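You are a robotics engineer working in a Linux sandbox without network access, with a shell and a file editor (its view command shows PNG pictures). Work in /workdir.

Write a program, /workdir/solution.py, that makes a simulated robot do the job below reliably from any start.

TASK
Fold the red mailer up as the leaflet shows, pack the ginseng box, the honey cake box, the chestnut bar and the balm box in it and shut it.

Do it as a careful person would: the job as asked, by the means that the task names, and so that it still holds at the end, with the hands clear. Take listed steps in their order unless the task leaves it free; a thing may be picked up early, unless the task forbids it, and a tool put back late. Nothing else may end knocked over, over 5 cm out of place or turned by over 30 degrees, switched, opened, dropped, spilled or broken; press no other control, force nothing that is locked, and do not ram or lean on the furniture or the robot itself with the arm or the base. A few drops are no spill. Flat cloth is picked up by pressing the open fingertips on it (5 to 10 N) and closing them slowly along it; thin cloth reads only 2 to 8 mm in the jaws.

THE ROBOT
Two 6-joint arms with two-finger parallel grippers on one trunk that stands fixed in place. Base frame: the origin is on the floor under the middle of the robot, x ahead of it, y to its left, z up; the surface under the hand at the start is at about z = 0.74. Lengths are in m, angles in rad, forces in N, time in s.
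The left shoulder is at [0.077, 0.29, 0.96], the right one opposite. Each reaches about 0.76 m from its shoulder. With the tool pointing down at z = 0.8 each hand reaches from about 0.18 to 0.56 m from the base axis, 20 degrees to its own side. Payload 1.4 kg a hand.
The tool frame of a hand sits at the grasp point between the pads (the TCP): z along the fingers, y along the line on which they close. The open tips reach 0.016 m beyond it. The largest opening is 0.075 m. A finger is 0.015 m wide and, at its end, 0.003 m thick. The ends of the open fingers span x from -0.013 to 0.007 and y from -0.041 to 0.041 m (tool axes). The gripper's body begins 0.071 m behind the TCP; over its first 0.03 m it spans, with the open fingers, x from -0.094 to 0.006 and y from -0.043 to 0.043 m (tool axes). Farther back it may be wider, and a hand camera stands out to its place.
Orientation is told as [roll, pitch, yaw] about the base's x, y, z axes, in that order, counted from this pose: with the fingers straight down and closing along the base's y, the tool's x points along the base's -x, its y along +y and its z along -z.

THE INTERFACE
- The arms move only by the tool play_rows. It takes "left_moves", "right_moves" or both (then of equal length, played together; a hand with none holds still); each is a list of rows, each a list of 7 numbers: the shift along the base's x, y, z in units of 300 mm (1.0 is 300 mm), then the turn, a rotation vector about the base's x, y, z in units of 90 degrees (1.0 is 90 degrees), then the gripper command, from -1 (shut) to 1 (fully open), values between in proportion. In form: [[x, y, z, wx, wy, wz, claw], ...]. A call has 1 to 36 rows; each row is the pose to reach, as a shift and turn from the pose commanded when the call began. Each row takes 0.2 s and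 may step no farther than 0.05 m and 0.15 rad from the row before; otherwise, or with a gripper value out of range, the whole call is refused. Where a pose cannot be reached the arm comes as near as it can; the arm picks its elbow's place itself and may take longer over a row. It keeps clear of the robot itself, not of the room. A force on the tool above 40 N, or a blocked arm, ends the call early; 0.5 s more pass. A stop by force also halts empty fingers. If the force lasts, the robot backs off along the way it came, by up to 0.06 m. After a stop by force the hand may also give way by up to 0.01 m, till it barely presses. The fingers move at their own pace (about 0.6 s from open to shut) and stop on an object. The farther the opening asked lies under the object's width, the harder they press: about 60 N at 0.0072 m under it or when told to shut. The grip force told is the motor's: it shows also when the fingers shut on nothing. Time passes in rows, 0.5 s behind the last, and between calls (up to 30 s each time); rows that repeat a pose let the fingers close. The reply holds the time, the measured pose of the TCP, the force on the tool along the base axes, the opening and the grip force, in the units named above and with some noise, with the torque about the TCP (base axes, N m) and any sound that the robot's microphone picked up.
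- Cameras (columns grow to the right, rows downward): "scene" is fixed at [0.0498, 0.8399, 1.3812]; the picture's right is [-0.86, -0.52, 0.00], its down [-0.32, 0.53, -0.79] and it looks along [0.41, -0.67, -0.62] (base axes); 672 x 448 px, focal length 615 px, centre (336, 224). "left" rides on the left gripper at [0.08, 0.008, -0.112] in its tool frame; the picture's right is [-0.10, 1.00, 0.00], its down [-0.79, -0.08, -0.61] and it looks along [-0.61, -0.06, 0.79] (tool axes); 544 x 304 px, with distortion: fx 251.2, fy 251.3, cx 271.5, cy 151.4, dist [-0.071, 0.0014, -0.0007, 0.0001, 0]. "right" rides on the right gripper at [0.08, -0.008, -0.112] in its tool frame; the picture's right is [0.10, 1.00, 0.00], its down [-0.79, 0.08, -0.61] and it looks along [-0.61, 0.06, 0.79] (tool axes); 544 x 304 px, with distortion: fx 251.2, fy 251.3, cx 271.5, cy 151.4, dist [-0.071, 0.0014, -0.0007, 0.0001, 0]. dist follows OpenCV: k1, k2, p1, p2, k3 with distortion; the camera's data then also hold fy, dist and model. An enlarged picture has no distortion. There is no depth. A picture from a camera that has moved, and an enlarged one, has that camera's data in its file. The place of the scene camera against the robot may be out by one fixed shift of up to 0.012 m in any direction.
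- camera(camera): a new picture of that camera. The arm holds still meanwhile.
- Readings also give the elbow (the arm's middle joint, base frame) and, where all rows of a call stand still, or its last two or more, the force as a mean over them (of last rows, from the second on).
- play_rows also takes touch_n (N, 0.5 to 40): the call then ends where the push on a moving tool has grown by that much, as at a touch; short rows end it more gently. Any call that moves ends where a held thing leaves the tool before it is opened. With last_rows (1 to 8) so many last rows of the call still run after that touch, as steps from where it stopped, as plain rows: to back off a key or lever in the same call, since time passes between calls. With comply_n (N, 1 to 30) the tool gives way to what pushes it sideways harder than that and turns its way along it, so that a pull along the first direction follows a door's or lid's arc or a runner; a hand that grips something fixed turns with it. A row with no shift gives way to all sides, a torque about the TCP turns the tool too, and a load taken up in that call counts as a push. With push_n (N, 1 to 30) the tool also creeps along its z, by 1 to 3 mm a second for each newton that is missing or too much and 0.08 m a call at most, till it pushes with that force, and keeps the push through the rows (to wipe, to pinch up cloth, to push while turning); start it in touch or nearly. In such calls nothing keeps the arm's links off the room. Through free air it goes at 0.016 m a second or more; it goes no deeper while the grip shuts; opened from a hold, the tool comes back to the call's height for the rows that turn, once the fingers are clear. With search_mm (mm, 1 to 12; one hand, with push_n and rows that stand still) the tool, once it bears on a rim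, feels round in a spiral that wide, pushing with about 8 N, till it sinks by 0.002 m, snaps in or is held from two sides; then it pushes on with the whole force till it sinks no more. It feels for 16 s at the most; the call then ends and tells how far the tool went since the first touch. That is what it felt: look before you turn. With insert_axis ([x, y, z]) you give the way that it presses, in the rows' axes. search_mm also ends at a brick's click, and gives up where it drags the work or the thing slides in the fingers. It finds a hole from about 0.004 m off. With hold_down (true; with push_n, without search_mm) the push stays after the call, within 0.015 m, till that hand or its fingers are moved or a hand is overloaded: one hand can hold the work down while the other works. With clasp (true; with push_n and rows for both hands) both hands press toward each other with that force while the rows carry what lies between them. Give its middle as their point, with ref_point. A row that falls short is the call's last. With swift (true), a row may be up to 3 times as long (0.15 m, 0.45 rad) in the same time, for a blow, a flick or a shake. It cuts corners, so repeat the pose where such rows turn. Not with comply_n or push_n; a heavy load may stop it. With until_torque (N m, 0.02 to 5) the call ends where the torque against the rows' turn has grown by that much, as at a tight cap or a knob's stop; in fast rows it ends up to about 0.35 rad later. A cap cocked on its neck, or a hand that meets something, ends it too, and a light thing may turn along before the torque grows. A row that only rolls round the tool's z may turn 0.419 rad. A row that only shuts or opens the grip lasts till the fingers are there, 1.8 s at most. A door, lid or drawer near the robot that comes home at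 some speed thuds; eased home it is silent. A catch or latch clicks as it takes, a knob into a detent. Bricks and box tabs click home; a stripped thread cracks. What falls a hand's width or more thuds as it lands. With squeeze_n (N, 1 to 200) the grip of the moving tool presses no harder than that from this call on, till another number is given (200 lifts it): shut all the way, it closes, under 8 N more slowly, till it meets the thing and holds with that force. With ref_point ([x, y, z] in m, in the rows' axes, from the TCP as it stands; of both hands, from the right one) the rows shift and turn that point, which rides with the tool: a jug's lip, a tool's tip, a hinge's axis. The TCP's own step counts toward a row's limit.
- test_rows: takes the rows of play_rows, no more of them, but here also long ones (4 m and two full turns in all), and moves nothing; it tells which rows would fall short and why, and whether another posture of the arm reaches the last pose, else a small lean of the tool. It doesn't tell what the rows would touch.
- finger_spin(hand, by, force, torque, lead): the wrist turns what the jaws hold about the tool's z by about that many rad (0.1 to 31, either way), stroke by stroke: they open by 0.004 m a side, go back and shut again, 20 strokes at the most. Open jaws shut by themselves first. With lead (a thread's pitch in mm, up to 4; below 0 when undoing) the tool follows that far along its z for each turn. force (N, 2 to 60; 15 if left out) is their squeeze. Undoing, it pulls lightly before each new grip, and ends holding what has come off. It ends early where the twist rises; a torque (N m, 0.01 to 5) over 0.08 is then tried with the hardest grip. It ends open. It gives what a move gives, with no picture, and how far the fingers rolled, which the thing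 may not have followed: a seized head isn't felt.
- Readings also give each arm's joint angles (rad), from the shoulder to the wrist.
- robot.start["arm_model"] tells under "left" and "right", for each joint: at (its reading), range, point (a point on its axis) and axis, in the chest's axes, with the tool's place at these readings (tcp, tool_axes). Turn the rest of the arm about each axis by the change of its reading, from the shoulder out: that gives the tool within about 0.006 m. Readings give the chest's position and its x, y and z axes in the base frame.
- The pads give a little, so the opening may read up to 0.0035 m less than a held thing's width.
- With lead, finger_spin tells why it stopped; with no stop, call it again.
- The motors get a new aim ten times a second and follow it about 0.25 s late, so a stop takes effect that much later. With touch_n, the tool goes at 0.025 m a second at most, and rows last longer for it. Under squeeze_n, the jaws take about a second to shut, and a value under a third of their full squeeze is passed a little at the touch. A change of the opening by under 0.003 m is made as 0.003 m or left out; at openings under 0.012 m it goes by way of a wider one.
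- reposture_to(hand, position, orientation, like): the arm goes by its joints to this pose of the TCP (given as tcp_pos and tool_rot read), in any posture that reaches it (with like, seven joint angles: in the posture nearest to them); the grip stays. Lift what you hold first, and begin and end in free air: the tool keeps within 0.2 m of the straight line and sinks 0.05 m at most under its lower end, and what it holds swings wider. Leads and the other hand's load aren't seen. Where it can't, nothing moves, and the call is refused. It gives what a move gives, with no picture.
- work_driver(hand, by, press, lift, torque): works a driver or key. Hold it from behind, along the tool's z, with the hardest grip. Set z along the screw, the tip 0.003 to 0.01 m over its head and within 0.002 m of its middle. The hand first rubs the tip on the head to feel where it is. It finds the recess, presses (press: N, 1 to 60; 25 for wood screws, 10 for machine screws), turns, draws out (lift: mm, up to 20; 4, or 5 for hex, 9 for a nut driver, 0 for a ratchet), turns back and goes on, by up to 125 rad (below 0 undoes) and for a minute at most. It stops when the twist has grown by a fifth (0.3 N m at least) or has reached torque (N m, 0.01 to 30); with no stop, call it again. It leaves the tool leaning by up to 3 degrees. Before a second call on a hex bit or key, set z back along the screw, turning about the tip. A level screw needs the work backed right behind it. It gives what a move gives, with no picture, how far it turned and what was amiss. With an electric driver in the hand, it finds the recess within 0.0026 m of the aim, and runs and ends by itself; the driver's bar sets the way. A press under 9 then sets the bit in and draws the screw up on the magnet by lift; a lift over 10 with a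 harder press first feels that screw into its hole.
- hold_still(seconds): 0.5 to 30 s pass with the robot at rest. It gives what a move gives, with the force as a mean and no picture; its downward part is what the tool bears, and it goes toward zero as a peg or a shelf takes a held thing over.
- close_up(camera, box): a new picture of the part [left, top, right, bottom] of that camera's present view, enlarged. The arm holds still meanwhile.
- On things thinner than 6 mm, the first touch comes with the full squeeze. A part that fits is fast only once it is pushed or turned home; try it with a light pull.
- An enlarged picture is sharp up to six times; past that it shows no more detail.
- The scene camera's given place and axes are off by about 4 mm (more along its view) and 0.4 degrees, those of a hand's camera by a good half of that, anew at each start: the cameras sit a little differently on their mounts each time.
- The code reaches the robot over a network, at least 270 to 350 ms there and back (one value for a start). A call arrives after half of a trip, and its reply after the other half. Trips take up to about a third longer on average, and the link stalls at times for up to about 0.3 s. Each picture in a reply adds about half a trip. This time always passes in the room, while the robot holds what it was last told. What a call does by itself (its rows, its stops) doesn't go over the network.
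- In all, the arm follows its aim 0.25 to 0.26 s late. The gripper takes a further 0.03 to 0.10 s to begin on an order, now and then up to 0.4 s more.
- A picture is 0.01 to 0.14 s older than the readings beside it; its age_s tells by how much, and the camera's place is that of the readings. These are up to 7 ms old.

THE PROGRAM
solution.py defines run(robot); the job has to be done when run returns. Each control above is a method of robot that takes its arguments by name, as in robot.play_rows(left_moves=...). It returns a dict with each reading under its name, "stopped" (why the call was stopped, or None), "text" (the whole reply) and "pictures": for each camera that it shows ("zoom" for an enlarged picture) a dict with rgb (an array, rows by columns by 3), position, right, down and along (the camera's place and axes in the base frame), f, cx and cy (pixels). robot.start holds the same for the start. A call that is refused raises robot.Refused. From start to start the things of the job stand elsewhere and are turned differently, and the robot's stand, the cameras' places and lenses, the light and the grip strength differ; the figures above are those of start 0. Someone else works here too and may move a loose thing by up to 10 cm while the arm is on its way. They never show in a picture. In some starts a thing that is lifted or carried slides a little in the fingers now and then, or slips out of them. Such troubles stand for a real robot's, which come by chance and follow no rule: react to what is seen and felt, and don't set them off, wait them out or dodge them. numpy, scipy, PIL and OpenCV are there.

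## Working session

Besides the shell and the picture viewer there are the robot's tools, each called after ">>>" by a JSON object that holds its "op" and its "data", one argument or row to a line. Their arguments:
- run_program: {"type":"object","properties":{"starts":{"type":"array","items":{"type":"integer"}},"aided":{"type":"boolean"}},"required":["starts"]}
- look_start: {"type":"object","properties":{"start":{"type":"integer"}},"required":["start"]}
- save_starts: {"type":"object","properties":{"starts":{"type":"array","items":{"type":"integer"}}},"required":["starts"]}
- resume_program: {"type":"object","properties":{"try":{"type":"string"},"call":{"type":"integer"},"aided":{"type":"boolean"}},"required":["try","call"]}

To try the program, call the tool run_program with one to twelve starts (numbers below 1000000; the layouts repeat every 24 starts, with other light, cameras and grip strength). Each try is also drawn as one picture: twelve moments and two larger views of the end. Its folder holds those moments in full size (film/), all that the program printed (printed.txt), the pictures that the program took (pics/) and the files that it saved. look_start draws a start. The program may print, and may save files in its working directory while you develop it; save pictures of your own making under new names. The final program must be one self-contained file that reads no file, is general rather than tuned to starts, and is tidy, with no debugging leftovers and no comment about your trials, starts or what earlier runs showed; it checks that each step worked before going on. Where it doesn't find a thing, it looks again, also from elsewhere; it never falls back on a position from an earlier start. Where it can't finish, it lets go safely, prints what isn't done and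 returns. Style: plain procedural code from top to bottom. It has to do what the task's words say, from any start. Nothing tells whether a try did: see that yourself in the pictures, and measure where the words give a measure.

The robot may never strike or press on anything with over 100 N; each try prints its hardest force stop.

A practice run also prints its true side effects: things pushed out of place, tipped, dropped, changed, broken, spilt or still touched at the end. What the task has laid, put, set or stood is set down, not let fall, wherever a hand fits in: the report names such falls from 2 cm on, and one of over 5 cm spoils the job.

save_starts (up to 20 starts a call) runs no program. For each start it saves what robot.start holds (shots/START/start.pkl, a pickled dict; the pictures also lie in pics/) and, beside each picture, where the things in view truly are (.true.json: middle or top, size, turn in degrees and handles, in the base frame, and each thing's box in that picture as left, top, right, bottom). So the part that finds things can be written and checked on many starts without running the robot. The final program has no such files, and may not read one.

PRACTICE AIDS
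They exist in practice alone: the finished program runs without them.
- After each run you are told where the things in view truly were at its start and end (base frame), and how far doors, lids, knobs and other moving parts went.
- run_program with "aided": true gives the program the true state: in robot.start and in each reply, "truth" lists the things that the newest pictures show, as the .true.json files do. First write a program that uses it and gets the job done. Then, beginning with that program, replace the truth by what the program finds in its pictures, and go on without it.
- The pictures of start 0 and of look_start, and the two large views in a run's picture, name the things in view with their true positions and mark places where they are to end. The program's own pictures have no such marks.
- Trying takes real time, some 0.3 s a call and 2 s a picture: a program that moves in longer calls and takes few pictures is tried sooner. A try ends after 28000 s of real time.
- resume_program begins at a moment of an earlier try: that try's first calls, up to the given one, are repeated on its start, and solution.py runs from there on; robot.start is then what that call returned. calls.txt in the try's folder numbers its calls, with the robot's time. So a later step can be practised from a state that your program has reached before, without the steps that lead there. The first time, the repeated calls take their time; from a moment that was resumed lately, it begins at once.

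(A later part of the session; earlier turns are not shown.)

```bash
cd /workdir; cat src/20_see.py src/30_fold.py
```

```text
# ---------------------------------------------------------------- seeing the mailer

def project(view, points):
    """Pixels of points that are given in a camera's own axes."""
    x, y = np.moveaxis(np.clip(points[..., :2] / np.maximum(points[..., 2:], 1e-3), -1.6, 1.6), -1, 0)
    k1, k2, p1, p2, k3 = view.get('dist', np.zeros(5))
    r2 = x * x + y * y
    radial = 1 + r2 * (k1 + r2 * (k2 + r2 * k3))
    x, y = x * radial + 2 * p1 * x * y + p2 * (r2 + 2 * x * x), y * radial + p1 * (r2 + 2 * y * y) + 2 * p2 * x * y
    return np.stack([view['cx'] + view['f'] * x, view['cy'] + view.get('fy', view['f']) * y], -1)


def sample(image, pixels):
    """The image at pixels of any shape; 0 outside it."""
    x, y = (pixels[..., i].reshape(-1, 1).astype(np.float32) for i in (0, 1))
    parts = [cv2.remap(image, x[i:i + 30000], y[i:i + 30000], cv2.INTER_LINEAR) for i in range(0, len(x), 30000)]
    return np.concatenate(parts).reshape(pixels.shape[:-1] + image.shape[2:])


def ramp(values, zero, one):
    return np.clip((values - zero) / (one - zero), 0, 1)


def redness(rgb):
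    """1 where a picture shows the red card, -1 where it surely does not, 0 where the dark robot may hide it."""
    r, g, b = np.moveaxis(cv2.GaussianBlur(rgb.astype(np.float32), (0, 0), 0.7), -1, 0)
    red = ramp(g / (r + 1), 0.66, 0.44) * ramp((g - b) / (np.maximum(r - b, 0) + 2), 0.42, 0.22)
    return (red * ramp(r, 20, 45) - (1 - red) * ramp(g, 50, 75)).astype(np.float32)


def rims(spacing=6):
    """Points along the edge of every panel, on the flat blank."""
    points = {}
    for name, (*_, outline) in PANELS.items():
        corners = np.array([(u, v, 1.5) for u, v in outline])
        points[name] = np.vstack([np.linspace(a, b, int(np.linalg.norm(b - a) / spacing) + 1, endpoint=False)
                                  for a, b in zip(corners, np.roll(corners, -1, 0))])
    return points


RIMS = rims()


def silhouette(view, eye, folds):
    """Points of the mailer's outline as a camera sees it, by panel: their flat places, pixels and outward normals."""
    position, axes = eye
    drawn, seen = np.zeros(view['red'].shape, np.uint8), {}
    for name, (spin, shift) in panel_poses(folds).items():
        flat = RIMS[name] + (0, 0, 1.5 * np.sign((position - shift) @ spin[:, 2] - 1.5))
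        points = (flat @ spin.T + shift - position) @ axes
        pixels = project(view, points)
        if (points[:, 2] > 20).any():
            cv2.fillPoly(drawn, [np.round(pixels * 16).astype(np.int32)], 1, shift=4)
            seen[name] = flat, pixels, (np.abs(points[:, :2]) < 1.3 * points[:, 2:]).all(1)
    found, size = {}, np.array(drawn.shape[::-1])
    for name, (flat, pixels, ahead) in seen.items():
        along = np.roll(pixels, -1, 0) - pixels
        middle = pixels + along / 2
        normal = along[:, ::-1] * (1, -1) / (np.linalg.norm(along, axis=1, keepdims=True) + 1e-9)
        normal *= np.sign((normal * middle).sum(1) @ np.linalg.norm(along, axis=1))
        free = sample(drawn, middle[:, None] + normal[:, None] * [[2.5], [4.5], [7]]).max(1) == 0
        keep = free & ahead & np.roll(ahead, -1) & ((middle > 3) & (middle < size - 4)).all(1)
        if keep.any():
            found[name] = (flat + np.roll(flat, -1, 0))[keep] / 2, middle[keep], normal[keep]
    return found


def find_edges(view, outline, reach):
    """For each point of an outline, the nearest step from red to not red along its normal."""
    edges, steps = {}, np.arange(-reach - 4, reach + 5)
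    for name, (flat, pixels, normal) in outline.items():
        profile = sample(view['red'], pixels[:, None] + normal[:, None] * steps[:, None])
        windows = np.lib.stride_tricks.sliding_window_view(profile, 9, 1)
        inner, outer = windows[..., :4].mean(2), -windows[..., 5:].mean(2)
        best = (np.minimum(inner, outer) + 0.3 * (inner + outer) - 0.3 * np.abs(steps[4:-4]) / reach).argmax(1)
        rows = np.arange(len(best))
        inner, outer = inner[rows, best, None], outer[rows, best, None]
        clear = np.minimum(inner, outer)[:, 0] > 0.4
        offset = steps[4:-4][best] + ramp(windows[rows, best], -outer.clip(0.4), inner.clip(0.4)).sum(1) - 4.5
        if clear.any():
            edges[name] = flat[clear], (pixels + normal * offset[:, None])[clear], normal[clear]
    return edges


def misfit(view, eye, poses, edges):
    """By how many pixels the mailer's outline misses the edges found for it."""
    if not edges:
        return np.zeros(0)
    points = np.vstack([flat @ poses[name][0].T + poses[name][1] for name, (flat, _, _) in edges.items()])
    pixels, normals = (np.vstack([edge[i] for edge in edges.values()]) for i in (1, 2))
    return ((project(view, (points - eye[0]) @ eye[1]) - pixels) * normals).sum(1)


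def fit(views, model, spread, reaches):
    """Finds the small corrections with which model(corrections) -> (cameras, folds) matches the pictures.

    spread is the root of their covariance beforehand. Gives them, their covariance, and how many points of the
    outline each picture shows in place.
    """
    x = np.zeros(len(spread))
    for reach in reaches:
        eyes, folds = model(spread @ x)
        edges = [find_edges(view, silhouette(view, eye, folds), reach) for view, eye in zip(views, eyes)]

        def errors(x):
            eyes, folds = model(spread @ x)
            poses = panel_poses(folds)
            return [misfit(view, eye, poses, found) for view, eye, found in zip(views, eyes, edges)]

        error = np.concatenate(errors(x))
        slopes = np.stack([(np.concatenate(errors(x + step)) - error) / 0.01 for step in np.eye(len(x)) * 0.01], 1)
        change = np.zeros(len(x))
        for scale in (reach, reach / 2, reach / 4, reach / 4):
            weight = 1 / (1 + ((error + slopes @ change) / scale) ** 2) ** 2 / (2 + reach / 3) ** 2
            normal = slopes.T @ (slopes * weight[:, None]) + np.eye(len(x))
            change = -np.linalg.solve(normal, slopes.T @ (weight * error) + x)
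        x += change
    return spread @ x, spread @ np.linalg.solve(normal, spread.T), [int((np.abs(e) < 2).sum()) for e in errors(x)]


def as_view(camera, picture):
    """A picture together with its camera's pose: on the tool for a hand's camera, in the room for the scene camera."""
    position, axes = picture['position'], np.stack([picture['right'], picture['down'], picture['along']], 1)
    view = dict(picture, camera=camera, red=redness(picture['rgb']), mount=(position, axes))
    if camera in HANDS:
        tcp, tool_axes = S.read[camera]
        view.update(read=(tcp, tool_axes), lines=joint_lines(camera, tcp, tool_axes),
                    mount=((position - tcp) @ tool_axes, tool_axes.T @ axes))
    return view


def picture(camera):
    return as_view(camera, S.robot.camera(camera=camera)['pictures'][camera])


def camera_pose(view, errors=None):
    errors = (errors or S.errors)[view['camera']]
    position, axes = view['mount'][0] + errors[-6:-3], turn(errors[-3:]) @ view['mount'][1]
    if view['camera'] in HANDS:
        tcp, tool_axes = true_pose(view['camera'], *view['read'], errors, view['lines'])
        position, axes = tcp + tool_axes @ position, tool_axes @ axes
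    return position, axes


def eye_of(pose, place=None):
    """A camera's pose in the frame of the mailer, which stands at a place (x, y, yaw)."""
    x, y, yaw = frame() if place is None else place
    axes = yawed(yaw)
    return (pose[0] - (x, y, TABLE)) @ axes * 1000, axes.T @ pose[1]


def calibrate(views, place_doubt=(0.015, 0.015, 3)):
    """Learns the errors of the arms and the cameras, and where the flat blank lies, from pictures of it."""
    arm = [0.012, 0.012, 0.012, 0.06, 0.035, 0.05] + [0.008] * 3 + [0.007] * 3 + [0.0022] * 3 + [0.004] * 3
    doubt = np.diag(arm + arm + [0.008] * 3 + [0.007] * 3) if S.doubt is None else S.doubt

    def corrected(x):
        return {name: S.errors[name] + part for name, part in zip(S.errors, np.split(x, (18, 36, 42)))}

    def model(x):
        errors = corrected(x)
        return [eye_of(camera_pose(view, errors), frame() + x[42:]) for view in views], {}

    x, covariance, found = fit(views, model, block_diag(doubt, np.diag(place_doubt)), (36, 28, 20, 14, 9, 5, 3, 3))
    S.errors, S.doubt = corrected(x), np.linalg.cholesky(covariance[:42, :42])
    set_frame(*(frame() + x[42:]))
    for hand in S.sent:
        S.aim[hand] = (*true_pose(hand, *S.sent[hand]), S.aim[hand][2])
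        S.pos[hand], S.rot[hand] = true_pose(hand, *S.read[hand])
    return found


def look(*loose, cameras=('scene',) + HANDS, doubt=(0.008, 0.008, 3)):
    """Finds anew where the partly folded mailer stands, and the angles of the panels named."""
    views = [picture(camera) for camera in cameras]
    return refit(views, loose, doubt)


def refit(views, loose, doubt=(0.008, 0.008, 3)):
    poses = [camera_pose(view) for view in views]

    def model(x):
        wobbles = x[3 + len(loose):].reshape(-1, 3)
        eyes = [eye_of((position, turn(wobble) @ axes), frame() + x[:3]) for (position, axes), wobble in zip(poses, wobbles)]
        return eyes, {**S.folds, **{name: S.folds.get(name, 0) + change for name, change in zip(loose, x[3:])}}

    x, covariance, found = fit(views, model, np.diag([*doubt] + [8] * len(loose) + [0.003] * 3 * len(views)), (24, 16, 10, 6, 4, 3))
    S.folds = model(x)[1]
    set_frame(*(frame() + x[:3]))
    return np.sqrt(np.diag(covariance))[:3 + len(loose)], found


# ---------------------------------------------------------------- folding

def park(hand, gap=None):
    """The waypoint at which a hand is out of the way on its own side."""
    return np.array([0.30, -0.36 * SIDE[hand], 0.98]), DOWN, gap


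def survey():
    """Pictures of the flat blank from many postures of both hands, and what they tell about the arms."""
    place, views = frame(), []
    set_frame(0.38, np.clip(place[1], -0.06, 0.03), -90)
    for u, v, z, *lean in ((130, -40, 170, 0, 0, 0), (130, -15, 80, 0, 25, 0), (130, -68, 80, 21, 0, 90),
                           (130, 20, 80, 40, 30, 92), (200, -40, 80, 48, 10, 0), (160, -60, 80, 22, 8, -70)):
        move(**{hand: [at((SIDE[hand] * u, v, z), leaning(hand, *lean), 75)] for hand in HANDS}, rest=2)
        views += [picture(hand) for hand in HANDS]
    move(**{hand: [park(hand)] for hand in HANDS}, rest=2)
    views += [picture(camera) for camera in ('scene',) + HANDS]
    set_frame(*place)
    return calibrate(views)


def drag_to(x, y, yaw):
    """Slides the flat blank to a new place under the fingertips of both hands."""
    spots = {hand: np.array([SIDE[hand] * 140, 0]) for hand in HANDS}
    axes = {hand: tool((-0.15 * SIDE[hand], 0, -1), (0, -1, 0)) for hand in HANDS}
    move(**{hand: [at((*spots[hand], 60), axes[hand], 0), at((*spots[hand], 14), axes[hand])] for hand in HANDS})
    level = {hand: touch_down(hand) - 2 for hand in HANDS}
    start = np.array([*S.origin[:2], np.degrees(np.arctan2(S.axes[1, 0], S.axes[0, 0]))])
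    paths = {hand: [] for hand in HANDS}
    for s in (0, 0, 0, 0.2, 0.4, 0.6, 0.8, 1):
        set_frame(*(start + s * ((x, y, yaw) - start)))
        for hand in HANDS:
            paths[hand].append(at((*spots[hand], level[hand]), axes[hand]))
    press = dict(step=6, push_n=7, insert_axis=[0, 0, -1])
    move(**paths, **press)
    dbg('dragged', *HANDS)
    for _ in range(2):
        short = {hand: np.append(spots[hand] - tip(hand)[:2], 0) for hand in HANDS}
        if max(map(np.linalg.norm, short.values())) > 4:
            move(**{hand: [by(1.1 * short[hand], hand)] for hand in HANDS}, **press)
            dbg('more', *HANDS)
    lift_off(*HANDS)


def press_on(hand, spot, axes, newtons=20, approach=50):
    go(hand, at((*spot, approach), axes, 0), at((*spot, 16), axes))
    touch_down(hand)
    push(hand, (0, 0, -newtons))


def prise_up_front():
    """Holds the back wall down and lifts the front edge by friction, till the blank stays bent at the back crease."""
    u, spot, radius = -50, (30, 114), 196
    hook, hold = leaning('left', 0, -1, 90), leaning('right', 24, -12, -70)
    move(left=[at((u, -150, 45), hook, 0), at((u, -143, 16), hook)],
         right=[at((*spot, 45), hold, 0), at((*spot, 16), hold)])
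    touch_down('right')
    level = touch_down('left', 2.5)
    go('left', by((0, 0, -7), 'left'))
    push('right', (0, 0, -9))
    dbg('pushing', 'right')
    go('right', by((0, -42, 0), 'right'), step=5, rest=1)
    dbg('dragged', 'right')
    push('right', (0, -4, -23))
    S.origin = world((0, tip('left')[1] + 132.5, 0))
    dbg('held', *HANDS)

    def arc(angle, along, axes, gap=0, ahead=0, sink=0):
        across = 1.4 * min(angle / 12, 1)
        force = (0, along * cos(angle) + across * sin(angle), across * cos(angle) - along * sin(angle))
        point = (u, 63.5 - (radius - ahead) * cos(angle), level - sink + (radius - ahead) * sin(angle))
        return strained('left', at(point, axes, gap, -1), force)

    go('left', arc(0, 8, hook, sink=7), step=12)
    go('left', *[arc(angle, 8, leaning('left', 0, -1 - angle / 2, 90)) for angle in (2, 4, 7, 10, 14, 17, 20)], step=6, rest=10)
    dbg('20', 'left')
    go('left', arc(10, 7, leaning('left', 0, -5, 90)), arc(3, 5, hook), arc(3, 0, hook, ahead=-15), step=12)
    dbg('down', 'left')

    scoop = leaning('left', 0, 24, 90)
    go('left', at((u, -146, 40), scoop, 20, -1), at((u, -140, 14), scoop, 75, -1))
    level = touch_down('left', 2.5, finger=-1)
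    go('left', arc(0, 5, scoop, 75, sink=-1), step=12, rest=1)
    dbg('scoop', 'left')
    go('left', *[arc(angle, 5, scoop, 75) for angle in (1, 2, 4, 7, 10)], step=6)
    dbg('10', 'left')
    go('left', *[arc(angle, 3, scoop, 75, ahead=4 + angle / 5) for angle in (20, 30, 40, 50, 60, 70, 78, 85)], step=12)
    dbg('85', *HANDS)
    wait(10)
    go('left', *[arc(angle, 0, scoop, 75, ahead=22) for angle in (72, 60, 48)], step=20)
    dbg('48', 'left')
    go('left', arc(48, 0, scoop, 35, ahead=22), arc(48, 0, scoop, 0, ahead=22), step=8, rest=3)
    dbg('pinched', 'left')
    lift_off('right', height=60)


def raise_front():
    """Stands the pinched front wall up and folds it on, so that it springs back upright."""
    u, upright = -50, leaning('left', 6, 0, 90)
    set_frame(0.378, S.origin[1], -100)
    go('left', at((u, -55, 95), leaning('left', 3, 12, 90)), at((u, -66.5, 60), upright), step=15)
    dbg('upright', 'left')
    grip = touch_down('left', 4, depth=10)
    S.origin = world((0, tip('left')[1] + 66.5, 0))
    dbg('touched', 'left')
    press_on('right', (80, 22), leaning('right', 32, 0, 10))

    def arc(angle, gap, radius=47):
        point = (u, -66.5 - radius * cos(angle) - 1.5 * sin(angle), 1.5 + radius * sin(angle) - 1.5 * cos(angle))
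        return at(point, upright, gap, -1)

    go('left', strained('left', arc(90, 12, grip), (0, 3, 0)), rest=1)
    dbg('opened', 'left')
    follow('left', [arc(92, 30), *[arc(angle, 55) for angle in (98, 106, 114, 122, 129, 135, 135)]], step=12)
    dbg('135', 'left')
    push('left', (0, 3, -13), rounds=3)
    wait(20)
    dbg('flat', *HANDS)
    lift_off('left', height=12)
    go('left', at((u, -70, 52), upright, 55, -1), at((u, -66.5, 52), upright), at((u, -66.5, 100), upright), step=20)
    dbg('front', 'left')


def raise_back():
    """Turns the lid over like a page, so that the back wall springs back upright."""

    def page(angle, radius, u=78, out=50, behind=8):
        point = (u, 66.5 + radius * cos(angle) + behind * sin(angle), radius * sin(angle) - behind * cos(angle))
        return at(point, leaning('right', out, 0, 0))

    press_on('left', (-165, -25), leaning('left', 20, 0, -55), 20, approach=100)
    lift_off('right', height=60)
    S.folds.update(front=82, back=40)
    locate('front', 'back')
    dbg('holding', 'left')
    go('right', at((200, 90, 110), page(0, 0, out=56)[1], 0), page(15, 130, 200, 56))
    go('right', page(13, 130, out=56), step=25)
    dbg('under', 'right')
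    go('right', page(25, 148, out=56), page(40, 160, out=56), page(55, 160, out=56), step=20)
    dbg('55', 'right')
    go('right', page(70, 150, out=54), page(85, 135), step=20)
    dbg('85', 'right')
    go('right', page(100, 125), page(116, 115), page(128, 105), step=20)
    dbg('pass2', 'right')
    follow('right', [page(132, 88), page(135, 72), page(137, 62), page(137, 62)], step=20)
    dbg('hinge', 'right')
    push('right', (0, -3, -11), rounds=3)
    wait(20)
    dbg('pressed', *HANDS)
    lift_off('right', height=12)
    go('right', *[page(angle, 100, 85) for angle in (125, 110, 95, 78)], page(72, 115, 190), step=25)
    dbg('rest2', 'right')
    lift_off('left', height=100)
    go('right', at((200, 0, 160), page(0, 0)[1]))
    S.folds.update(back=82)


def tuck_ears(hand):
    """Sweeps both ears on one side round with a fingertip, so far that they spring back square to their walls."""
    side, holder = SIDE[hand], OTHER[hand]
    # For each angle of an ear, how the hand leans so that only the fingertip touches it.
    leans = {1: {-30: (60, 2, 20), 0: (62, -8, 20), 30: (63, -6, 20), 55: (59, 18, 20), 80: (58, 30, 24), 95: (47, 28, 68), 110: (39, 26, 98), 160: (40, 32, 92)},
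             -1: {0: (18, 13, -70), 35: (22, 8, -70), 70: (25, 3, -70), 130: (25, -4, -70), 160: (25, -12, -70)}}

    def sweep(end, angle, radius=46, z=21, behind=7):
        point = (side * (105 + radius * cos(angle) + behind * sin(angle)),
                 end * (67.5 - radius * sin(angle) + behind * cos(angle)), z)
        lean = [np.interp(angle, list(leans[end]), values) for values in zip(*leans[end].values())]
        return at(point, leaning(hand, *lean), 0)

    go(hand, at((side * 205, 0, 110), sweep(1, 35)[1], 0))
    press_on(holder, (-side * 55, -5), leaning(holder, 20, 12, 90), approach=110)
    locate('front', 'back')
    low = sweep(1, -30)[1]
    go(hand, at((side * 210, 60, 70), low), at((side * 195, 106, 30), low), at((side * 152, 107, 22), low), step=30)
    for end in (1, -1):
        dbg('behind', hand)
        go(hand, *[sweep(end, angle) for angle in (0, 15, 30, 43, 55, 68, 80, 95, 110, 122)], step=10)
        dbg('120', hand)
        follow(hand, [sweep(end, angle) for angle in (140, 155, 158)], step=10)
        dbg('ear', hand)
        wait(8)
        go(hand, *[sweep(end, angle) for angle in (135, 110, 95, 80, 62)], step=20)
        dbg('rest', hand)
        if end == 1:
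            go(hand, sweep(1, 55, z=80), sweep(-1, 30, z=95), sweep(-1, -40, z=85), sweep(-1, -40), step=30)
    go(hand, by((0, 0, 80), hand))
    lift_off(holder, height=110)
    S.folds.update({hand + ' front ear': 90, hand + ' back ear': 88, 'front': 77})
    locate('front', 'back', hand + ' front ear', hand + ' back ear')


def front_grip(hand, z, gap=None):
    return at((SIDE[hand] * 62, -68, z), leaning(hand, 21, 0, 90), gap)


def pinch_front(hand):
    go(hand, front_grip(hand, 115, 50))
    go(hand, front_grip(hand, 42), step=25)
    jaws(hand, 0, rest=1)


def let_go_front(hand):
    go(hand, (S.pos[hand], S.rot[hand], None), (None, None, 30), rest=1)
    go(hand, by((0, 0, 75), hand))


def shift_box(hand, x, y, yaw):
    """Slides the mailer to another place by its front wall."""
    pinch_front(hand)
    set_frame(x, y, yaw)
    go(hand, front_grip(hand, 44), step=15, swing=0.08, rest=1)
    let_go_front(hand)


def raised(hand, angle, radius=110, behind=6):
    """The waypoint from which a fingertip props a side panel at an angle."""
    point = (SIDE[hand] * (108.3 + radius * cos(angle) + behind * sin(angle)), min(-15, angle - 45), radius * sin(angle) - behind * cos(angle))
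    return at(point, leaning(hand, 50 - angle / 4, 10 + angle / 6, 0), 0)


def raise_side(hand):
    """Tilts the mailer by its front wall, slips a fingertip under one side panel and folds the panel up."""
    side, holder, scoop = SIDE[hand], OTHER[hand], leaning(hand, 50, 10, 0)
    go(hand, at((side * 262, -45, 110), scoop, 0))
    pinch_front(holder)
    dbg('pinched', holder)
    go(holder, front_grip(holder, 98), step=15)
    go(hand, at((side * 262, -45, 16), scoop), at((side * 222, -45, 11), scoop), step=25)
    dbg('under', *HANDS)
    go(holder, front_grip(holder, 48), step=15)
    touch_down(holder, 4, depth=20)
    push(holder, (0, 0, -14))
    dbg('down', *HANDS)
    go(hand, *[raised(hand, angle) for angle in (15, 30, 45, 60, 75, 88)], step=15)
    dbg('raised', hand)


def leave_side(hand):
    go(hand, raised(hand, 60), raised(hand, 30, 120), step=30)
    let_go_front(OTHER[hand])
    S.folds.update({hand + ' outer': 38, hand + ' top': 4, hand + ' inner': 3, 'front': 83})
    locate('back', hand + ' outer')
    go(hand, raised(hand, 25, 160), raised(hand, 50, 170))


def right_back_wall(hand):
    """Nudges the lid forward by its wing, till the back ears stand on the base."""
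    side, axes = SIDE[hand], leaning(hand, 50, 12, 0)
    go(hand, *[at((side * u, v, 130), axes) for u, v in ((205, 40), (185, 122), (138, 122))])
    go(hand, at((side * 138, 67, 130), axes), step=12, rest=8)
    dbg('nudged', hand)
    go(hand, at((side * 138, 100, 130), axes), step=10)
    go(hand, at((side * 190, 100, 130), axes), at((side * 225, 20, 130), axes))
    dbg('left alone', hand)


def take_up_side(hand):
    go(hand, raised(hand, 22, 160), raised(hand, 22))
    go(hand, *[raised(hand, angle) for angle in (45, 60, 75, 88)], step=20)
    dbg('raised', *HANDS)


def roll_side(hand):
    """Rolls the inner half of a propped side wall over the ears and presses its tabs into their slots."""
    side, holder = SIDE[hand], OTHER[hand]

    def rolled(angle, out, gap=75, radius=46, behind=6):
        point = (side * (108.3 - radius * sin(angle) + behind * cos(angle)), -12, 64.5 + radius * cos(angle) + behind * sin(angle))
        return at(point, leaning(hand, out, 25, 0), gap, side)

    def astride(inner, gap, z, v=-12, back=25):
        return at((side * (inner + gap / 2), v, z), leaning(hand, 0, back, 0), gap)

    def home():
        return mocked() or abs(now(hand + ' inner wall') - 90) + abs(now(hand + ' wall top') - 90) < 15

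    go(hand, rolled(3, 24, 0), *[rolled(3, 22, gap) for gap in (15, 30, 45, 60, 75)], step=12)
    if not go(hand, *[rolled(angle, 22 - angle / 4) for angle in (12, 30, 50, 68, 82)], step=12): raise Failed
    dbg('rolled', *HANDS)
    if not go(hand, astride(62, 75, 60), astride(64, 75, 46), step=6, rest=1): raise Failed
    dbg('over', hand)
    if not go(hand, astride(66, 60, 44), astride(68, 46, 40), astride(74, 39, 32), step=4, rest=1): raise Failed
    dbg('half', hand)
    go(hand, astride(78, 35, 24), astride(80, 33, 18), step=6, rest=1)
    dbg('deep', hand)
    go(hand, astride(84, 29, 20, 5, 38), astride(86, 27, 30, 28, 53), step=8, rest=1)
    dbg('leant', hand)
    for gap in (20, 15, 11):
        go(hand, astride(110.5 - gap, gap, 30, 28, 53), rest=2)
        dbg(f'gap{gap}', hand)
    snap('narrow', (side * 90, 0, 30), 0.22)
    for gap in (11, 14, 0):
        go(hand, (None, None, gap), rest=2)
        go(hand, by((0, 0, -22), hand), step=3, touch_n=6)
        dbg('touched', hand)
        rest = S.pos[hand], S.rot[hand], None
        for newtons in (12, 22, 32, 42):
            if not go(hand, strained(hand, rest, (0, 0, -newtons), PALM), step=10, rest=1): break
            dbg(f'pressed{newtons}', hand)
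            if S.force[hand][2] > 28: break
        snap('pressed', (side * 90, 0, 30), 0.22)
        go(hand, astride(110.5 - max(gap, 11), max(gap, 11), 32, 28, 53), step=5, rest=1)
        dbg('eased', hand)
        go(hand, astride(88, 27, 32, 28, 53), rest=2)
        dbg('opened', hand)
        if home():
            break
        go(hand, astride(99.5, 11, 30, 28, 53), rest=2)
    go(hand, astride(88, 34, 34, 28, 53), astride(88, 34, 100, 20, 45), step=25)
    dbg('off', hand)
    let_go_front(holder)
    S.folds.update({hand + ' outer': 90, hand + ' top': 90, hand + ' inner': 90, 'front': 86, 'back': 86})
    locate('back', hand + ' outer')
    return home()
```

```bash
cd /workdir; cat src/40_pack.py dev/harness.py dev/mock.py dev/geo.py dev/r7.py dev/r8.py dev/which.py; cat tmp/t9.py tmp/L.sh
```

```text
# ---------------------------------------------------------------- packing

SIZES = {'ginseng box': (105, 42, 18), 'honey cake box': (75, 50, 18), 'chestnut bar': (100, 34, 17), 'balm box': (85, 36, 18)}
# They lie side by side across the base. name: (hand, u where it is lowered, u where it is left, tilt that clears the side wall)
SLOTS = {'honey cake box': ('left', -14, -14, 0), 'ginseng box': ('left', -69, -64, 13),
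         'balm box': ('right', 40, 32, 0), 'chestnut bar': ('right', 75, 68, 14)}


def over(place, z, lean=28, gap=None):
    """The waypoint with the fingertips at a height over a place (x, y, yaw), the straight edge and the lean toward its yaw."""
    axes = yawed(place[2] - 180) @ turn((0, -np.radians(lean), 0)) @ DOWN
    return np.array([*place[:2], TABLE + z / 1000]) - TIP * axes[:, 2], axes, gap


def pick(hand, name):
    width = SIZES[name][1]
    x, y, yaw = item_place(name)
    roll = (SIDE[hand] * (yaw - 180) + 60) % 180 - 60
    place = x, y, 180 + SIDE[hand] * roll
    go(hand, over(place, 130, 0, 75), over(place, 110, 0), rest=1)
    if not mocked(): picture(hand)
    go(hand, over(place, 45, gap=min(75, width + 24)), over(place, 22))
    level = touch_down(hand, depth=-6)
    dbg('table', hand)
    go(hand, by((0, 0, 5), hand))
    jaws(hand, 0, squeeze_n=15, rest=3)
    dbg('gripped', hand)
    go(hand, over(place, 30), over(place, 110), step=30)
    dbg('lifted', hand)


def pack(name):
    hand, lowered, final, tilt = SLOTS[name]
    side, width = SIDE[hand], SIZES[name][1]

    def inside(u, z, v=2, tilt=tilt, gap=None):
        return at((u, v, z), turn(S.axes @ (0, -side * np.radians(tilt), 0)) @ leaning(hand, 0, 28, 0), gap)

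    pick(hand, name)
    go(hand, inside(side * 250, 115, -30, 0), inside(lowered, 115, -30), inside(lowered, 100), rest=1)
    if not mocked(): picture(hand)
    go(hand, inside(lowered, 38), step=20)
    level = touch_down(hand, depth=2)
    dbg('floor', hand)
    go(hand, inside(lowered, level + 2), inside(final, level + 1, tilt=tilt * 0.7), step=3, rest=1)
    dbg('slid', hand)
    jaws(hand, S.gap[hand] + 5, rest=2, squeeze_n=200)
    dbg('opened', hand)
    go(hand, inside(final, 30, tilt=tilt * 0.7), step=8)
    go(hand, inside(final, 100, -5, tilt * 0.7))
    items()

# ---------------- dev harness
import pickle,builtins,time
np.set_printoptions(precision=1,suppress=True,linewidth=200)
_LOG=open('log.txt','w')
def print(*a): builtins.print(*a,file=_LOG);_LOG.flush()
S.truth={};S.n=0
_note=note
def note(r):
    for t in r.get('truth',[]): S.truth[t['name']]=t
    if r.get('stopped') and 'changed by as much' not in r['stopped']: print('   !!',r['stopped'][:140])
    for l in r.get('text','').split('\n'):
        if 'out of reach' in l or any(w in l.lower() for w in('sound','heard','click','microph')): print('   !!',l[:200])
    return _note(r)
def start(robot):
    S.robot=robot;note(robot.start)
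    for h in HANDS: S.sent[h]=S.read[h];S.aim[h]=(S.pos[h],S.rot[h],S.gap[h] if S.gap[h]>4 else 0)
S.T=np.zeros(3);S.Tc=np.zeros(2)
def to_cal(x,y,yaw): return np.r_[S.Tc+yawed(S.T[2])[:2,:2]@((x,y)-S.Tc)+S.T[:2],yaw+S.T[2]]
def true_place(): m=S.truth['red mailer'];return to_cal(*m['centre'][:2],m['yaw'])
def true_frame(): set_frame(*true_place())
def tie():
    m=S.truth['red mailer'];S.Tc=np.array(m['centre'][:2]);S.T=frame()-(*S.Tc,m['yaw']);print('tie',S.T*(1e3,1e3,1),*[np.degrees(S.errors[h][:6]) for h in HANDS])
def now(n): return 0 if mocked() else S.truth['red mailer '+n]['now']
def ang():
    t={x['name']:x for x in S.reply.get('truth',[])};m=S.truth['red mailer']
    return ' '.join(f"{''.join(w[0] for w in n.split()[2:])}={x['now']:.0f}" for n,x in sorted(t.items()) if 'now' in x and abs(x['now'])>0.9)+f" |M{np.round(local(np.r_[true_place()[:2],m['centre'][2]]),0)} {true_place()[2]-frame()[2]:.0f}"+(f" tilt{m['tilt']}" if m['tilt'] else '')
def dbg(tag,*hs):
    print(f"{tag} #{0 if mocked() else S.robot.n}",' '.join(f"{h[0]}{np.round(tip(h))} lag{np.round(lag(h))} F{np.round(S.axes.T@S.force[h],1)}"+(f" o{S.gap[h]:.1f}" if S.gap[h]>1 else '')+(f" g{S.reply[h+'_finger_force']:.0f} T{S.reply[h+'_torque'][0]:.2f}" if S.gap[h]>1 and S.reply.get(h+'_finger_force',0)>3 else '') for h in hs).replace('. ',' ').replace('.]',']').replace('  ',' '),ang())
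def proj(c,P):
    d=np.asarray(P,float)-c['position'];z=d@c['along'];return c['cx']+c['f']*(d@c['right'])/z,c['cy']+c['f']*(d@c['down'])/z
def keep(tag,r,key):
    for t in r.get('truth',[]): S.truth[t['name']]=t
    S.reply=dict(S.reply,truth=r.get('truth',[]))
    S.n+=1;pic=r['pictures'][key]
    if replaying(): return pic
    pickle.dump(dict(tag=tag,pic=pic,p=dict(S.pos),R=dict(S.rot),o=dict(S.gap),truth=dict(S.truth)),open(f'k{S.n:03d}_{tag}.pkl','wb'))
    return pic
def snap(tag,point=None,w=0.55,cam='scene'):
    if mocked(): return
    if point is None or cam!='scene' or not hasattr(S,'scene'):
        pic=keep(tag,S.robot.camera(camera=cam),cam)
        if cam=='scene': S.scene=pic
        return
    P=world(point);u,v=proj(S.scene,P);s=w*S.scene['f']/np.linalg.norm(P-S.scene['position'])
    keep(tag,S.robot.close_up(camera='scene',box=[int(x) for x in(max(0,u-s/2),max(0,v-s/3),min(672,u+s/2),min(448,v+s/3))]),'zoom')
def picture(camera):
    r=S.robot.camera(camera=camera);pic=r['pictures'][camera]
    for t in r.get('truth',[]): S.truth[t['name']]=t
    S.n+=1;v=as_view(camera,pic)
    if camera=='scene': S.scene=pic
    if not replaying(): pickle.dump(dict(tag='%d'%S.robot.n,view={k:x for k,x in v.items() if k!='red'},pic=pic,errors=S.errors,frame=frame(),folds=dict(S.folds),truth=dict(S.truth),place=true_place(),gap=dict(S.gap)),open(f'v{S.robot.n:03d}_{camera}.pkl','wb'))
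    return v
LONG={'outer':'outer wall','top':'wall top','inner':'inner wall','front':'front wall','back':'back wall','wing':'lid wing','flap':'tuck flap'}
def tname(n): return 'red mailer '+' '.join(n.split()[:-1]+[LONG.get(n.split()[-1],n.split()[-1])])
def locate(*loose,**k):
    if mocked(): return
    sd,found=look(*loose,**k);e=(frame()-true_place())*(1e3,1e3,1)
    print(f'look #{S.robot.n} err',e,'sd',sd[:3]*(1e3,1e3,1),found,' '.join(f"{n}={S.folds[n]:.0f}/{S.truth.get(tname(n),{}).get('now',-99):.0f}" for n in loose))
    if np.hypot(*e[:2])>5 or abs(e[2])>2: print('   LOOK OFF');true_frame()
def mocked(): return type(S.robot).__name__=='Mock'
import glob,os,json
class Proxy:
    """records replies; on a resumed try serves the recorded ones first"""
    def __init__(s,robot,n=0):
        s.r=robot;s.Refused=robot.Refused;s.old=[];s.start=robot.start;s.f=open('rec.pkl','wb');s.i=open('rec.idx','w');s.n=n
        if robot.start.get('t',0)>0.05 and not n:
            key=s.key(robot.start);best=None
            for d in sorted(glob.glob('/workdir/runs/*/rec.idx'),reverse=True)[:150]:
                for n,l in enumerate(open(d)):
                    k=json.loads(l)
                    if n and abs(k[0]-key[0])<0.6 and len(k)==len(key):
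                        e=np.abs(np.subtract(k,key)[1:]).max()+.001*abs(k[0]-key[0])
                        if best is None or e<best[0]-1e-9: best=e,d,n
            assert best[0]<.002,best
            f=open(best[1][:-3]+'pkl','rb');recs=[pickle.load(f) for _ in range(best[2]+1)]
            builtins.print('resumed',best,file=_LOG);s.start=recs[0][1];s.old=recs[1:]
        s.put('start',s.start)
    def key(s,r): return [r.get('t',0)]+[float(x) for h in HANDS for x in r.get(h+'_tcp_pos',[])]
    def put(s,name,r):
        pickle.dump((name,r),s.f);s.f.flush();s.i.write(json.dumps(s.key(r))+'\n');s.i.flush()
    def __getattr__(s,name):
        def call(**k):
            if s.old:
                n,r=s.old.pop(0)
                if n!=name: builtins.print('REPLAY MISMATCH',s.n,n,name,file=_LOG)
            else: r=getattr(s.r,name)(**k)
            s.n+=1;s.put(name,r);return r
        return call
_start=start
def start(robot): _start(robot if type(robot).__name__=='Mock' else Proxy(robot))
def replaying(): return not mocked() and len(S.robot.old)>0
_print=print
def print(*a):
    if not (S.robot is not None and replaying()): _print(*a)

_survey=survey
def survey():
    if not mocked(): f=_survey();print('survey',f);tie();return
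    global picture,calibrate
    picture=lambda c:None;calibrate=lambda v:None;_survey()

def load_state(robot,run,n):
    for k,v in pickle.load(open(f'/workdir/tmp/state_{run}_{n}.pkl','rb')).items(): setattr(S,k,v)
    if type(robot).__name__=='Mock':
        S.robot=robot
        for h in HANDS: robot.p[h],robot.R[h]=S.sent[h]
        note(robot.rep())
    else: S.robot=Proxy(robot,n);note(robot.start)
"""dry run: python3 dev/mock.py x y yaw  -> reach margins / arm gaps of solution.py per dbg tag"""
import sys,os,numpy as np
os.chdir('/workdir/tmp')
G={};exec(open('/workdir/solution.py').read(),G);K={'np':np};exec(open('/workdir/dev/kin.py').read(),K);exec(open('/workdir/dev/coll.py').read(),K)
from scipy.spatial.transform import Rotation as Rot
DOWN=np.diag([-1.,1,-1])
class Mock:
    mock=1
    class Refused(Exception): pass
    def __init__(s,x,y,yaw):
        s.p={'left':np.array([.31,.2,.97]),'right':np.array([.34,-.2,.95])};s.R={h:DOWN for h in s.p};s.o={h:.075 for h in s.p};s.t=0;s.m=(x,y,yaw);s.w={};s.start=s.rep()
    def rep(s,stop=None):
        r={'t':round(s.t),'stopped':stop,'text':'','truth':[dict(name='red mailer',centre=[*s.m[:2],.741],yaw=s.m[2],tilt=0)]}
        for h in s.p: r.update({h+'_tcp_pos':s.p[h],h+'_tool_rot':Rot.from_matrix(s.R[h]@DOWN.T).as_euler('xyz'),h+'_ft_force':np.zeros(3),h+'_opening':s.o[h],h+'_torque':np.zeros(3)})
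        return r
    def rec(s,k,v,info=''):
        if k not in s.w or v<s.w[k][0]: s.w[k]=(v,info)
    def check(s):
        C={}
        for h in s.p:
            q,_,sp=K['ik'](h,s.p[h],s.R[h]);L=K['LIM'];m=np.minimum(q-L[:,0],L[:,1]-q)
            s.rec(h[0]+'J',np.degrees(m.min()),f'j{m.argmin()+1}');s.rec(h[0]+'reach',sp*1e3);C[h]=K['caps'](h,s.p[h],s.R[h])
            for i,r in ((2,.066),(3,.044),(4,.04),(5,.018)):
                for P in C[h][i]: s.rec('slab',(np.hypot(max(P[0]-.161,0),max(P[2]-.876,0))-r)*1e3,h[0]+str(i))
        r=[.06,.075,.072,.046,.04,.018,.012]
        for i in range(7):
            for j in range(7): s.rec('arms',(K["segd"](*C["left"][i],*C["right"][j])-r[i]-r[j]+(.03 if max(i,j)<2 else -.022 if 5 in(i,j) else 0))*1e3,f'{i}{j}')
    def play_rows(s,touch_n=None,**k):
        b={h:(s.p[h],s.R[h]) for h in s.p};hs=[h for h in s.p if h+'_moves' in k];s.t+=.85
        for i in range(len(k[hs[0]+'_moves'])):
            s.t+=.2
            for h in hs:
                w=np.array(k[h+'_moves'][i]);s.p[h]=b[h][0]+w[:3]*.3;s.R[h]=Rot.from_rotvec(w[3:6]*np.pi/2).as_matrix()@b[h][1];s.o[h]=(w[6]+1)*.0375
            s.check()
            if touch_n and any((s.p[h]+.016*s.R[h][:,2])[2]<.743 for h in hs): return s.rep('changed by as much')
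        return s.rep()
    def hold_still(s,seconds): s.t+=seconds;return s.rep()
def dbg(tag,*h):
    R=G['S'].robot;lim=dict(lJ=8,rJ=8,lreach=15,rreach=15,slab=15,arms=25)
    bad=' '.join(f'{k}={v:.0f}{"("+i+")" if i else ""}' for k,(v,i) in R.w.items() if v<lim[k] or 'all' in sys.argv)
    if bad: print(f'  {tag}: {bad}')
    R.w={}
G['dbg']=dbg;G['print']=lambda *a:None
poses=[(.40,-.04,-105),(.37,-.08,-105),(.42,0,-105)] if len(sys.argv)<4 else [tuple(map(float,sys.argv[1:4]))]
for m in poses:
    print(m);G['S'].origin=None;R=Mock(*m);G['run'](R);dbg('end');print('  time',round(R.t))
"""offline clearance checks: exec after src/*.py"""
import glob
for f in sorted(glob.glob('/workdir/src/1*.py')): exec(open(f).read())
exec(open('/workdir/dev/kin.py').read());exec(open('/workdir/dev/coll.py').read())
np.set_printoptions(precision=0,suppress=True,linewidth=200)
def _box(x,y,z,n=5):
    g=np.stack(np.meshgrid(np.linspace(*x,n),np.linspace(*y,n),np.linspace(*z,n)),-1).reshape(-1,3)
    return g
def hand_points(gap):
    "tool frame, mm, origin at the tips"
    P={}
    for k,sg in (('f+',1),('f-',-1)):
        q=[]
        for d in (0,8,16,24,32,40,48,56,64,72,80,87):
            lo=np.interp(d,(0,46,68,87),(-5.5,-48,-94,-94));th=np.interp(d,(0,27,70,87),(3,6,20,20))
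            for x in np.linspace(lo,6,6): q+=[(x,sg*gap/2,-d),(x,sg*min(gap/2+th,max(43,gap/2+3+d*.05)),-d)]
        q=np.array(q);P[k]=q[q[:,2]>-20];P['s'+k[1]]=q[q[:,2]<-20]
    P['body']=_box((-94,6),(-43,43),(-117,-87),8)
    a=np.linspace(0,6.28,16);P['wrist']=np.array([(-44+38*np.cos(t),38*np.sin(t),-z) for t in a for z in np.arange(120,225,12)])
    P['cam']=np.vstack([_box((73,97),(-20,20),(-146,-122),3),_box((0,75),(-12,12),(-140,-120),6)])
    return P
def poly_dist(Q,poly):
    poly=np.array(poly,float);a=poly;b=np.roll(poly,-1,0);e=b-a;d=Q[:,None,:2]-a[None]
    t=np.clip((d*e).sum(2)/(e*e).sum(1),0,1);edge=np.linalg.norm(d-t[...,None]*e,axis=2).min(1)
    cr=e[:,0]*d[...,1]-e[:,1]*d[...,0];inside=(cr>=0).all(1)|(cr<=0).all(1)
    return np.hypot(np.where(inside,0,edge),Q[:,2]-1.5)-1.5
def clear(wp,folds,skip=()):
    "min distance per (hand part, panel); wp = at(...) waypoint"
    p,R,gap=wp;out={};o=local(p+TIP*R[:,2]);Rl=S.axes.T@R;poses=panel_poses(folds)
    for part,Q in hand_points(gap or 0).items():
        Q=o+Q@Rl.T;out[part,'table']=Q[:,2].min()
        for n,(A,t) in poses.items(): out[part,n]=poly_dist((Q-t)@A,PANELS[n][3]).min()
    return {k:v for k,v in out.items() if not any(k[1]==s or (k[0][0],k[1])==s or k==s for s in skip)}
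def worst(c,n=2): return ' '.join(f"{k[0]}/{k[1]}={v:.0f}" for k,v in sorted(c.items(),key=lambda x:x[1])[:n])
def kin(h,wp):
    "joint margin deg, spare reach mm, slab mm"
    q,_,sp=ik(h,wp[0],wp[1]);m=np.minimum(q-LIM[:,0],LIM[:,1]-q);C=caps(h,wp[0],wp[1])
    slab=min((np.hypot(max(P[0]-.161,0),max(P[2]-.876,0))-r)*1e3 for i,r in ((2,.066),(3,.044),(4,.04),(5,.018)) for P in C[i])
    return np.degrees(m.min()),m.argmin()+1,sp*1e3,slab
def arms(l,r):
    A,B=caps('left',*l[:2]),caps('right',*r[:2]);rr=[.06,.075,.072,.046,.04,.018,.012]
    return min((segd(*A[i],*B[j])-rr[i]-rr[j]+(.03 if max(i,j)<2 else 0))*1e3 for i in range(7) for j in range(7))
def ks(h,wp): m,j,sp,sl=kin(h,wp);return f"J{j}:{m:.0f} reach{sp:.0f} slab{sl:.0f}"
def ori(lu,lv,roll):
    "lean (deg) of the hand toward +u, +v; roll: direction of straight edge, 0 = toward robot (-v), 90 = +u"
    return tool((-tan(lu),-tan(lv),-1),(sin(roll),-cos(roll),0))
def score(h,wp,F,skip,other=None,cap=25):
    m,j,sp,sl=kin(h,wp);c=min(min(v*(3 if k[0][0]=='s' and ('f',k[1]) in skip and v>0 else 1) for k,v in clear(wp,f,skip).items()) for f in (F if isinstance(F,list) else [F]))
    a=99 if other is None else arms(wp,other) if h=='left' else arms(other,wp)
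    return min(c,cap,m*1.5,sp,sl,a),c,m,sp,sl,a
def search(h,cases,lus,lvs,rolls,gap=0,n=4,finger=0):
    "cases: (point,folds,skip,other)"
    out=[]
    for lu in lus:
        for lv in lvs:
            for r in rolls:
                R=ori(lu,lv,r)
                if min(kin(h,at(c[0],R,gap,finger))[0] for c in cases)<5: continue
                s=np.array([score(h,at(p,R,gap,finger),F,sk,o) for p,F,sk,o in cases]).min(0);out.append((s[0]-.002*(abs(lu)+abs(lv)),lu,lv,r,s))
    for o in sorted(out,key=lambda x:-x[0])[:n]: print('  lu,lv,roll',o[1:4],'clear,J,reach,slab,arms',o[4][1:])
def path_search(h,cases,grid,lim=(16,16,46),gap=0,finger=0):
    G=np.array(grid);T=[]
    for p,F,sk,o in cases:
        T.append([score(h,at(p,ori(*g),gap,finger),F,sk,o)[0] if kin(h,at(p,ori(*g),gap,finger))[0]>5 else -99 for g in G])
    D=np.abs(G[:,None]-G[None]);ok=(D<=lim).all(2);cost=(D/lim).sum(2)*.3
    val=np.array(T[0],float);pen=np.zeros(len(G));back=[]
    for t in T[1:]:
        m=np.where(ok,np.minimum(val[None,:],np.array(t)[:,None])-pen[None,:]-cost,-999);j=m.argmax(1);back.append(j)
        val,pen=np.minimum(val[j],t),pen[j]+cost[np.arange(len(G)),j]
    i=(val-pen).argmax();seq=[i]
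    for j in back[::-1]: seq.append(j[seq[-1]])
    for c,i,t in zip(cases,seq[::-1],T): wp=at(c[0],ori(*G[i]),gap,finger);print(' ',np.round(c[0]),G[i],round(t[i]),worst(clear(wp,c[1][-1] if isinstance(c[1],list) else c[1],c[2])),ks(h,wp))
import functools
_HP={}
def fast(wp,poses,names,ear=None,lowtip=True):
    "min clearance of the hand to the named panels (+ shaft to table); and of the shaft to the pushed panel"
    p,R,gap=wp;g=round(gap or 0)
    if g not in _HP:
        P=hand_points(g);_HP[g]=np.vstack([P[k] for k in('f+','f-')]),np.vstack([v for k,v in P.items() if k[0]!='f'])
    o=local(p+TIP*R[:,2]);Rl=S.axes.T@R;F,B=[o+Q@Rl.T for Q in _HP[g]];A=np.vstack([F,B]);c=B[:,2].min()-3;e=99
    for ps in poses:
        for n in names:
            Q=((B if lowtip and n in('back','front') else A)-ps[n][1])@ps[n][0];Q=Q[np.abs(Q[:,2])<35]
            if len(Q): c=min(c,poly_dist(Q,PANELS[n][3]).min())
        if ear:
            Q=(B-ps[ear][1])@ps[ear][0];Q=Q[np.abs(Q[:,2])<35]
            if len(Q): e=min(e,poly_dist(Q,PANELS[ear][3]).min())
    return c,e
def anneal(f,x,sig,n=1500,seed=0):
    rng=np.random.default_rng(seed);x=np.array(x,float);best=f(x)
    for i in range(n):
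        y=x+rng.normal(size=x.shape)*sig*(rng.random(x.shape)<.3)*rng.choice([.25,.6,1.5]);v=f(y)
        if v>best: best,x=v,y
    return best,x
def run(robot):
    start(robot);true_frame();survey();dbg('survey')
    prise_up_front();raise_front()
    if not mocked() and now('front wall')<45: return
    raise_back();dbg('walls')
    locate('front','back')
    shift_box('left',.376,-.01,-88);dbg('shifted')
    tuck_ears('left');tuck_ears('right');dbg('ears')
    if not mocked() and min(now(h+e) for h in HANDS for e in (' back ear',' front ear'))<70: return
    raise_side('right');leave_side('right');raise_side('left')
    try:
        go('left', raised('left', 60), raised('left', 30, 120), raised('left', 25, 160), raised('left', 50, 170), step=30)
        right_back_wall('left');take_up_side('left')
        if not roll_side('left'): return
        go('right',at((225,0,130),leaning('right',50,12,0),0));pinch_front('left');touch_down('left', 4, depth=20);push('left', (0, 0, -14))
        right_back_wall('right');take_up_side('right');roll_side('right');snap('right',(0,0,40),.4);dbg('right')
    except Failed: dbg('FAILED',*HANDS);locate()
def run(robot):
    start(robot);true_frame();survey();dbg('survey')
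    prise_up_front();raise_front()
    if not mocked() and now('front wall')<45: return
    raise_back();dbg('walls')
    locate('front','back')
    shift_box('left',.376,-.01,-88);dbg('shifted')
    tuck_ears('left');tuck_ears('right');dbg('ears')
    if not mocked() and min(now(h+e) for h in HANDS for e in (' back ear',' front ear'))<70: return
    raise_side('right');leave_side('right');raise_side('left')
    try:
        go('left', raised('left', 60), raised('left', 30, 120), raised('left', 25, 160), raised('left', 50, 170), step=30)
        right_back_wall('left');take_up_side('left')
        if not roll_side('left'): return
        go('right',at((225,0,130),leaning('right',50,12,0),0));pinch_front('left');touch_down('left', 4, depth=20);push('left', (0, 0, -14))
        right_back_wall('right');take_up_side('right');roll_side('right')
    except Failed: return


    move(**{hand: [by((0,-20,60),hand),park(hand)] for hand in HANDS});locate('back','lid');items()
    for name in SLOTS:
        pack(name)
        if name in ('ginseng box','chestnut bar'):
            h=SLOTS[name][0]
            if not mocked(): picture(h)
            go(h,by((0,-30,30),h),park(h))
    locate('back','lid');snap('packed',(0,0,30),.35)
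    hold_front('left');fold_wing('right');let_go_front('left');go('left',at((-205,20,132),leaning('left',60,13,12),0))
    hold_front('right');fold_wing('left');bend_flap('left');let_go_front('right')
    go('right',at((210,-20,150),leaning('right',30,0,0),0));locate('lid','flap','left wing','right wing')
    shut_lid()
def item_place(name):
    if mocked(): return {'ginseng box':(.3,.245,127),'honey cake box':(.5,.316,163),'chestnut bar':(.397,-.38,-159),'balm box':(.519,-.28,-86)}[name]
    t=S.truth[name];return to_cal(*t['centre'][:2],t['yaw'])
def items():
    if mocked(): return
    print('   ',' '.join(f"{n[:4]}{np.round(local(np.r_[item_place(n)[:2],S.truth[n]['centre'][2]]))} y{(item_place(n)[2]-frame()[2])%180-90:.0f} t{S.truth[n]['tilt']}" for n in SLOTS))
LAY={0: (0.444, -0.078, 23), 1: (0.386, -0.005, -101), 2: (0.298, -0.003, -77), 3: (0.404, 0.015, -120), 4: (0.437, 0.072, -101), 5: (0.389, 0.006, -77), 6: (0.454, -0.11, -108), 7: (0.368, 0.07, -109), 8: (0.316, 0.038, -99), 9: (0.415, -0.005, -101), 10: (0.379, -0.14, -61), 11: (0.357, 0.045, -99), 12: (0.324, -0.07, -90), 13: (0.409, -0.024, -96), 14: (0.371, -0.005, -87), 15: (0.431, -0.093, -108), 16: (0.4, -0.083, -106), 17: (0.433, 0.107, -122), 18: (0.317, -0.143, -85), 19: (0.399, 0.034, -106), 20: (0.408, 0.043, -106), 21: (0.476, -0.199, -114), 22: (0.392, -0.242, -74), 23: (0.379, -0.133, -90)}
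def which():
    m=S.truth['red mailer'];return min(LAY,key=lambda s:np.hypot(LAY[s][0]-m['centre'][0],LAY[s][1]-m['centre'][1])+abs(LAY[s][2]-m['yaw'])*0.003)
import pickle,sys,glob,numpy as np
for f in sorted(glob.glob('/workdir/src/1*.py')): exec(open(f).read())
np.set_printoptions(precision=1,suppress=True,linewidth=200)
st=pickle.load(open('/workdir/tmp/state_049_264.pkl','rb'));S.errors=st['errors'];T,Tc=st['T'],st['Tc']
def cal(p): return np.r_[Tc+yawed(T[2])[:2,:2]@(np.array(p[:2])-Tc)+T[:2],p[2]]
f=open(glob.glob(f'/workdir/runs/{sys.argv[1]}*/rec.pkl')[0],'rb');n=int(sys.argv[4]) if len(sys.argv)>4 else 0;a,b=int(sys.argv[2]),int(sys.argv[3]);t={}
while n<=b:
    name,r=pickle.load(f);t.update({x['name']:x for x in r.get('truth',[])});seen={x['name'] for x in r.get('truth',[])}
    if n>=a and 'left_tcp_pos' in r:
        note(r);m=t['red mailer'];set_frame(*cal(m['centre'])[:2],m['yaw']+T[2]);g=lambda k:t['red mailer '+k]
        bw,l,tf=g('back wall')['now'],g('lid')['now'],g('tuck flap')['now'];c=local(cal(g('tuck flap')['centre']));pv=local(cal(g('tuck flap')['pivot']));hp=local(cal(g('lid')['pivot']))
        d=bw-90+l+tf;e=np.array([-sin(d),cos(d)]);nn=np.array([cos(d),sin(d)]);p=tip('left')[1:]-pv[1:]
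        print(n,bw,l,tf,'tilt',m['tilt'],'hinge',hp[1:],'crease',pv[1:],'c-pv',np.array([(c-pv)[1:]@e,(c-pv)[1:]@nn]),'tip r,n',np.array([p@e,p@nn]),'F r,n',np.array([(S.axes.T@S.force['left'])[1:]@x for x in(e,nn)]),'red mailer tuck flap' in seen)
    n+=1
#!/bin/bash
/workdir/tmp/l.sh "$@" | sed -E 's/ (fw|bw|lbe|lfe|liw|low|lwt|rbe|rfe|riw|row|rwt|llw|rlw)=(8[7-9]|9[0-3])//g'
```

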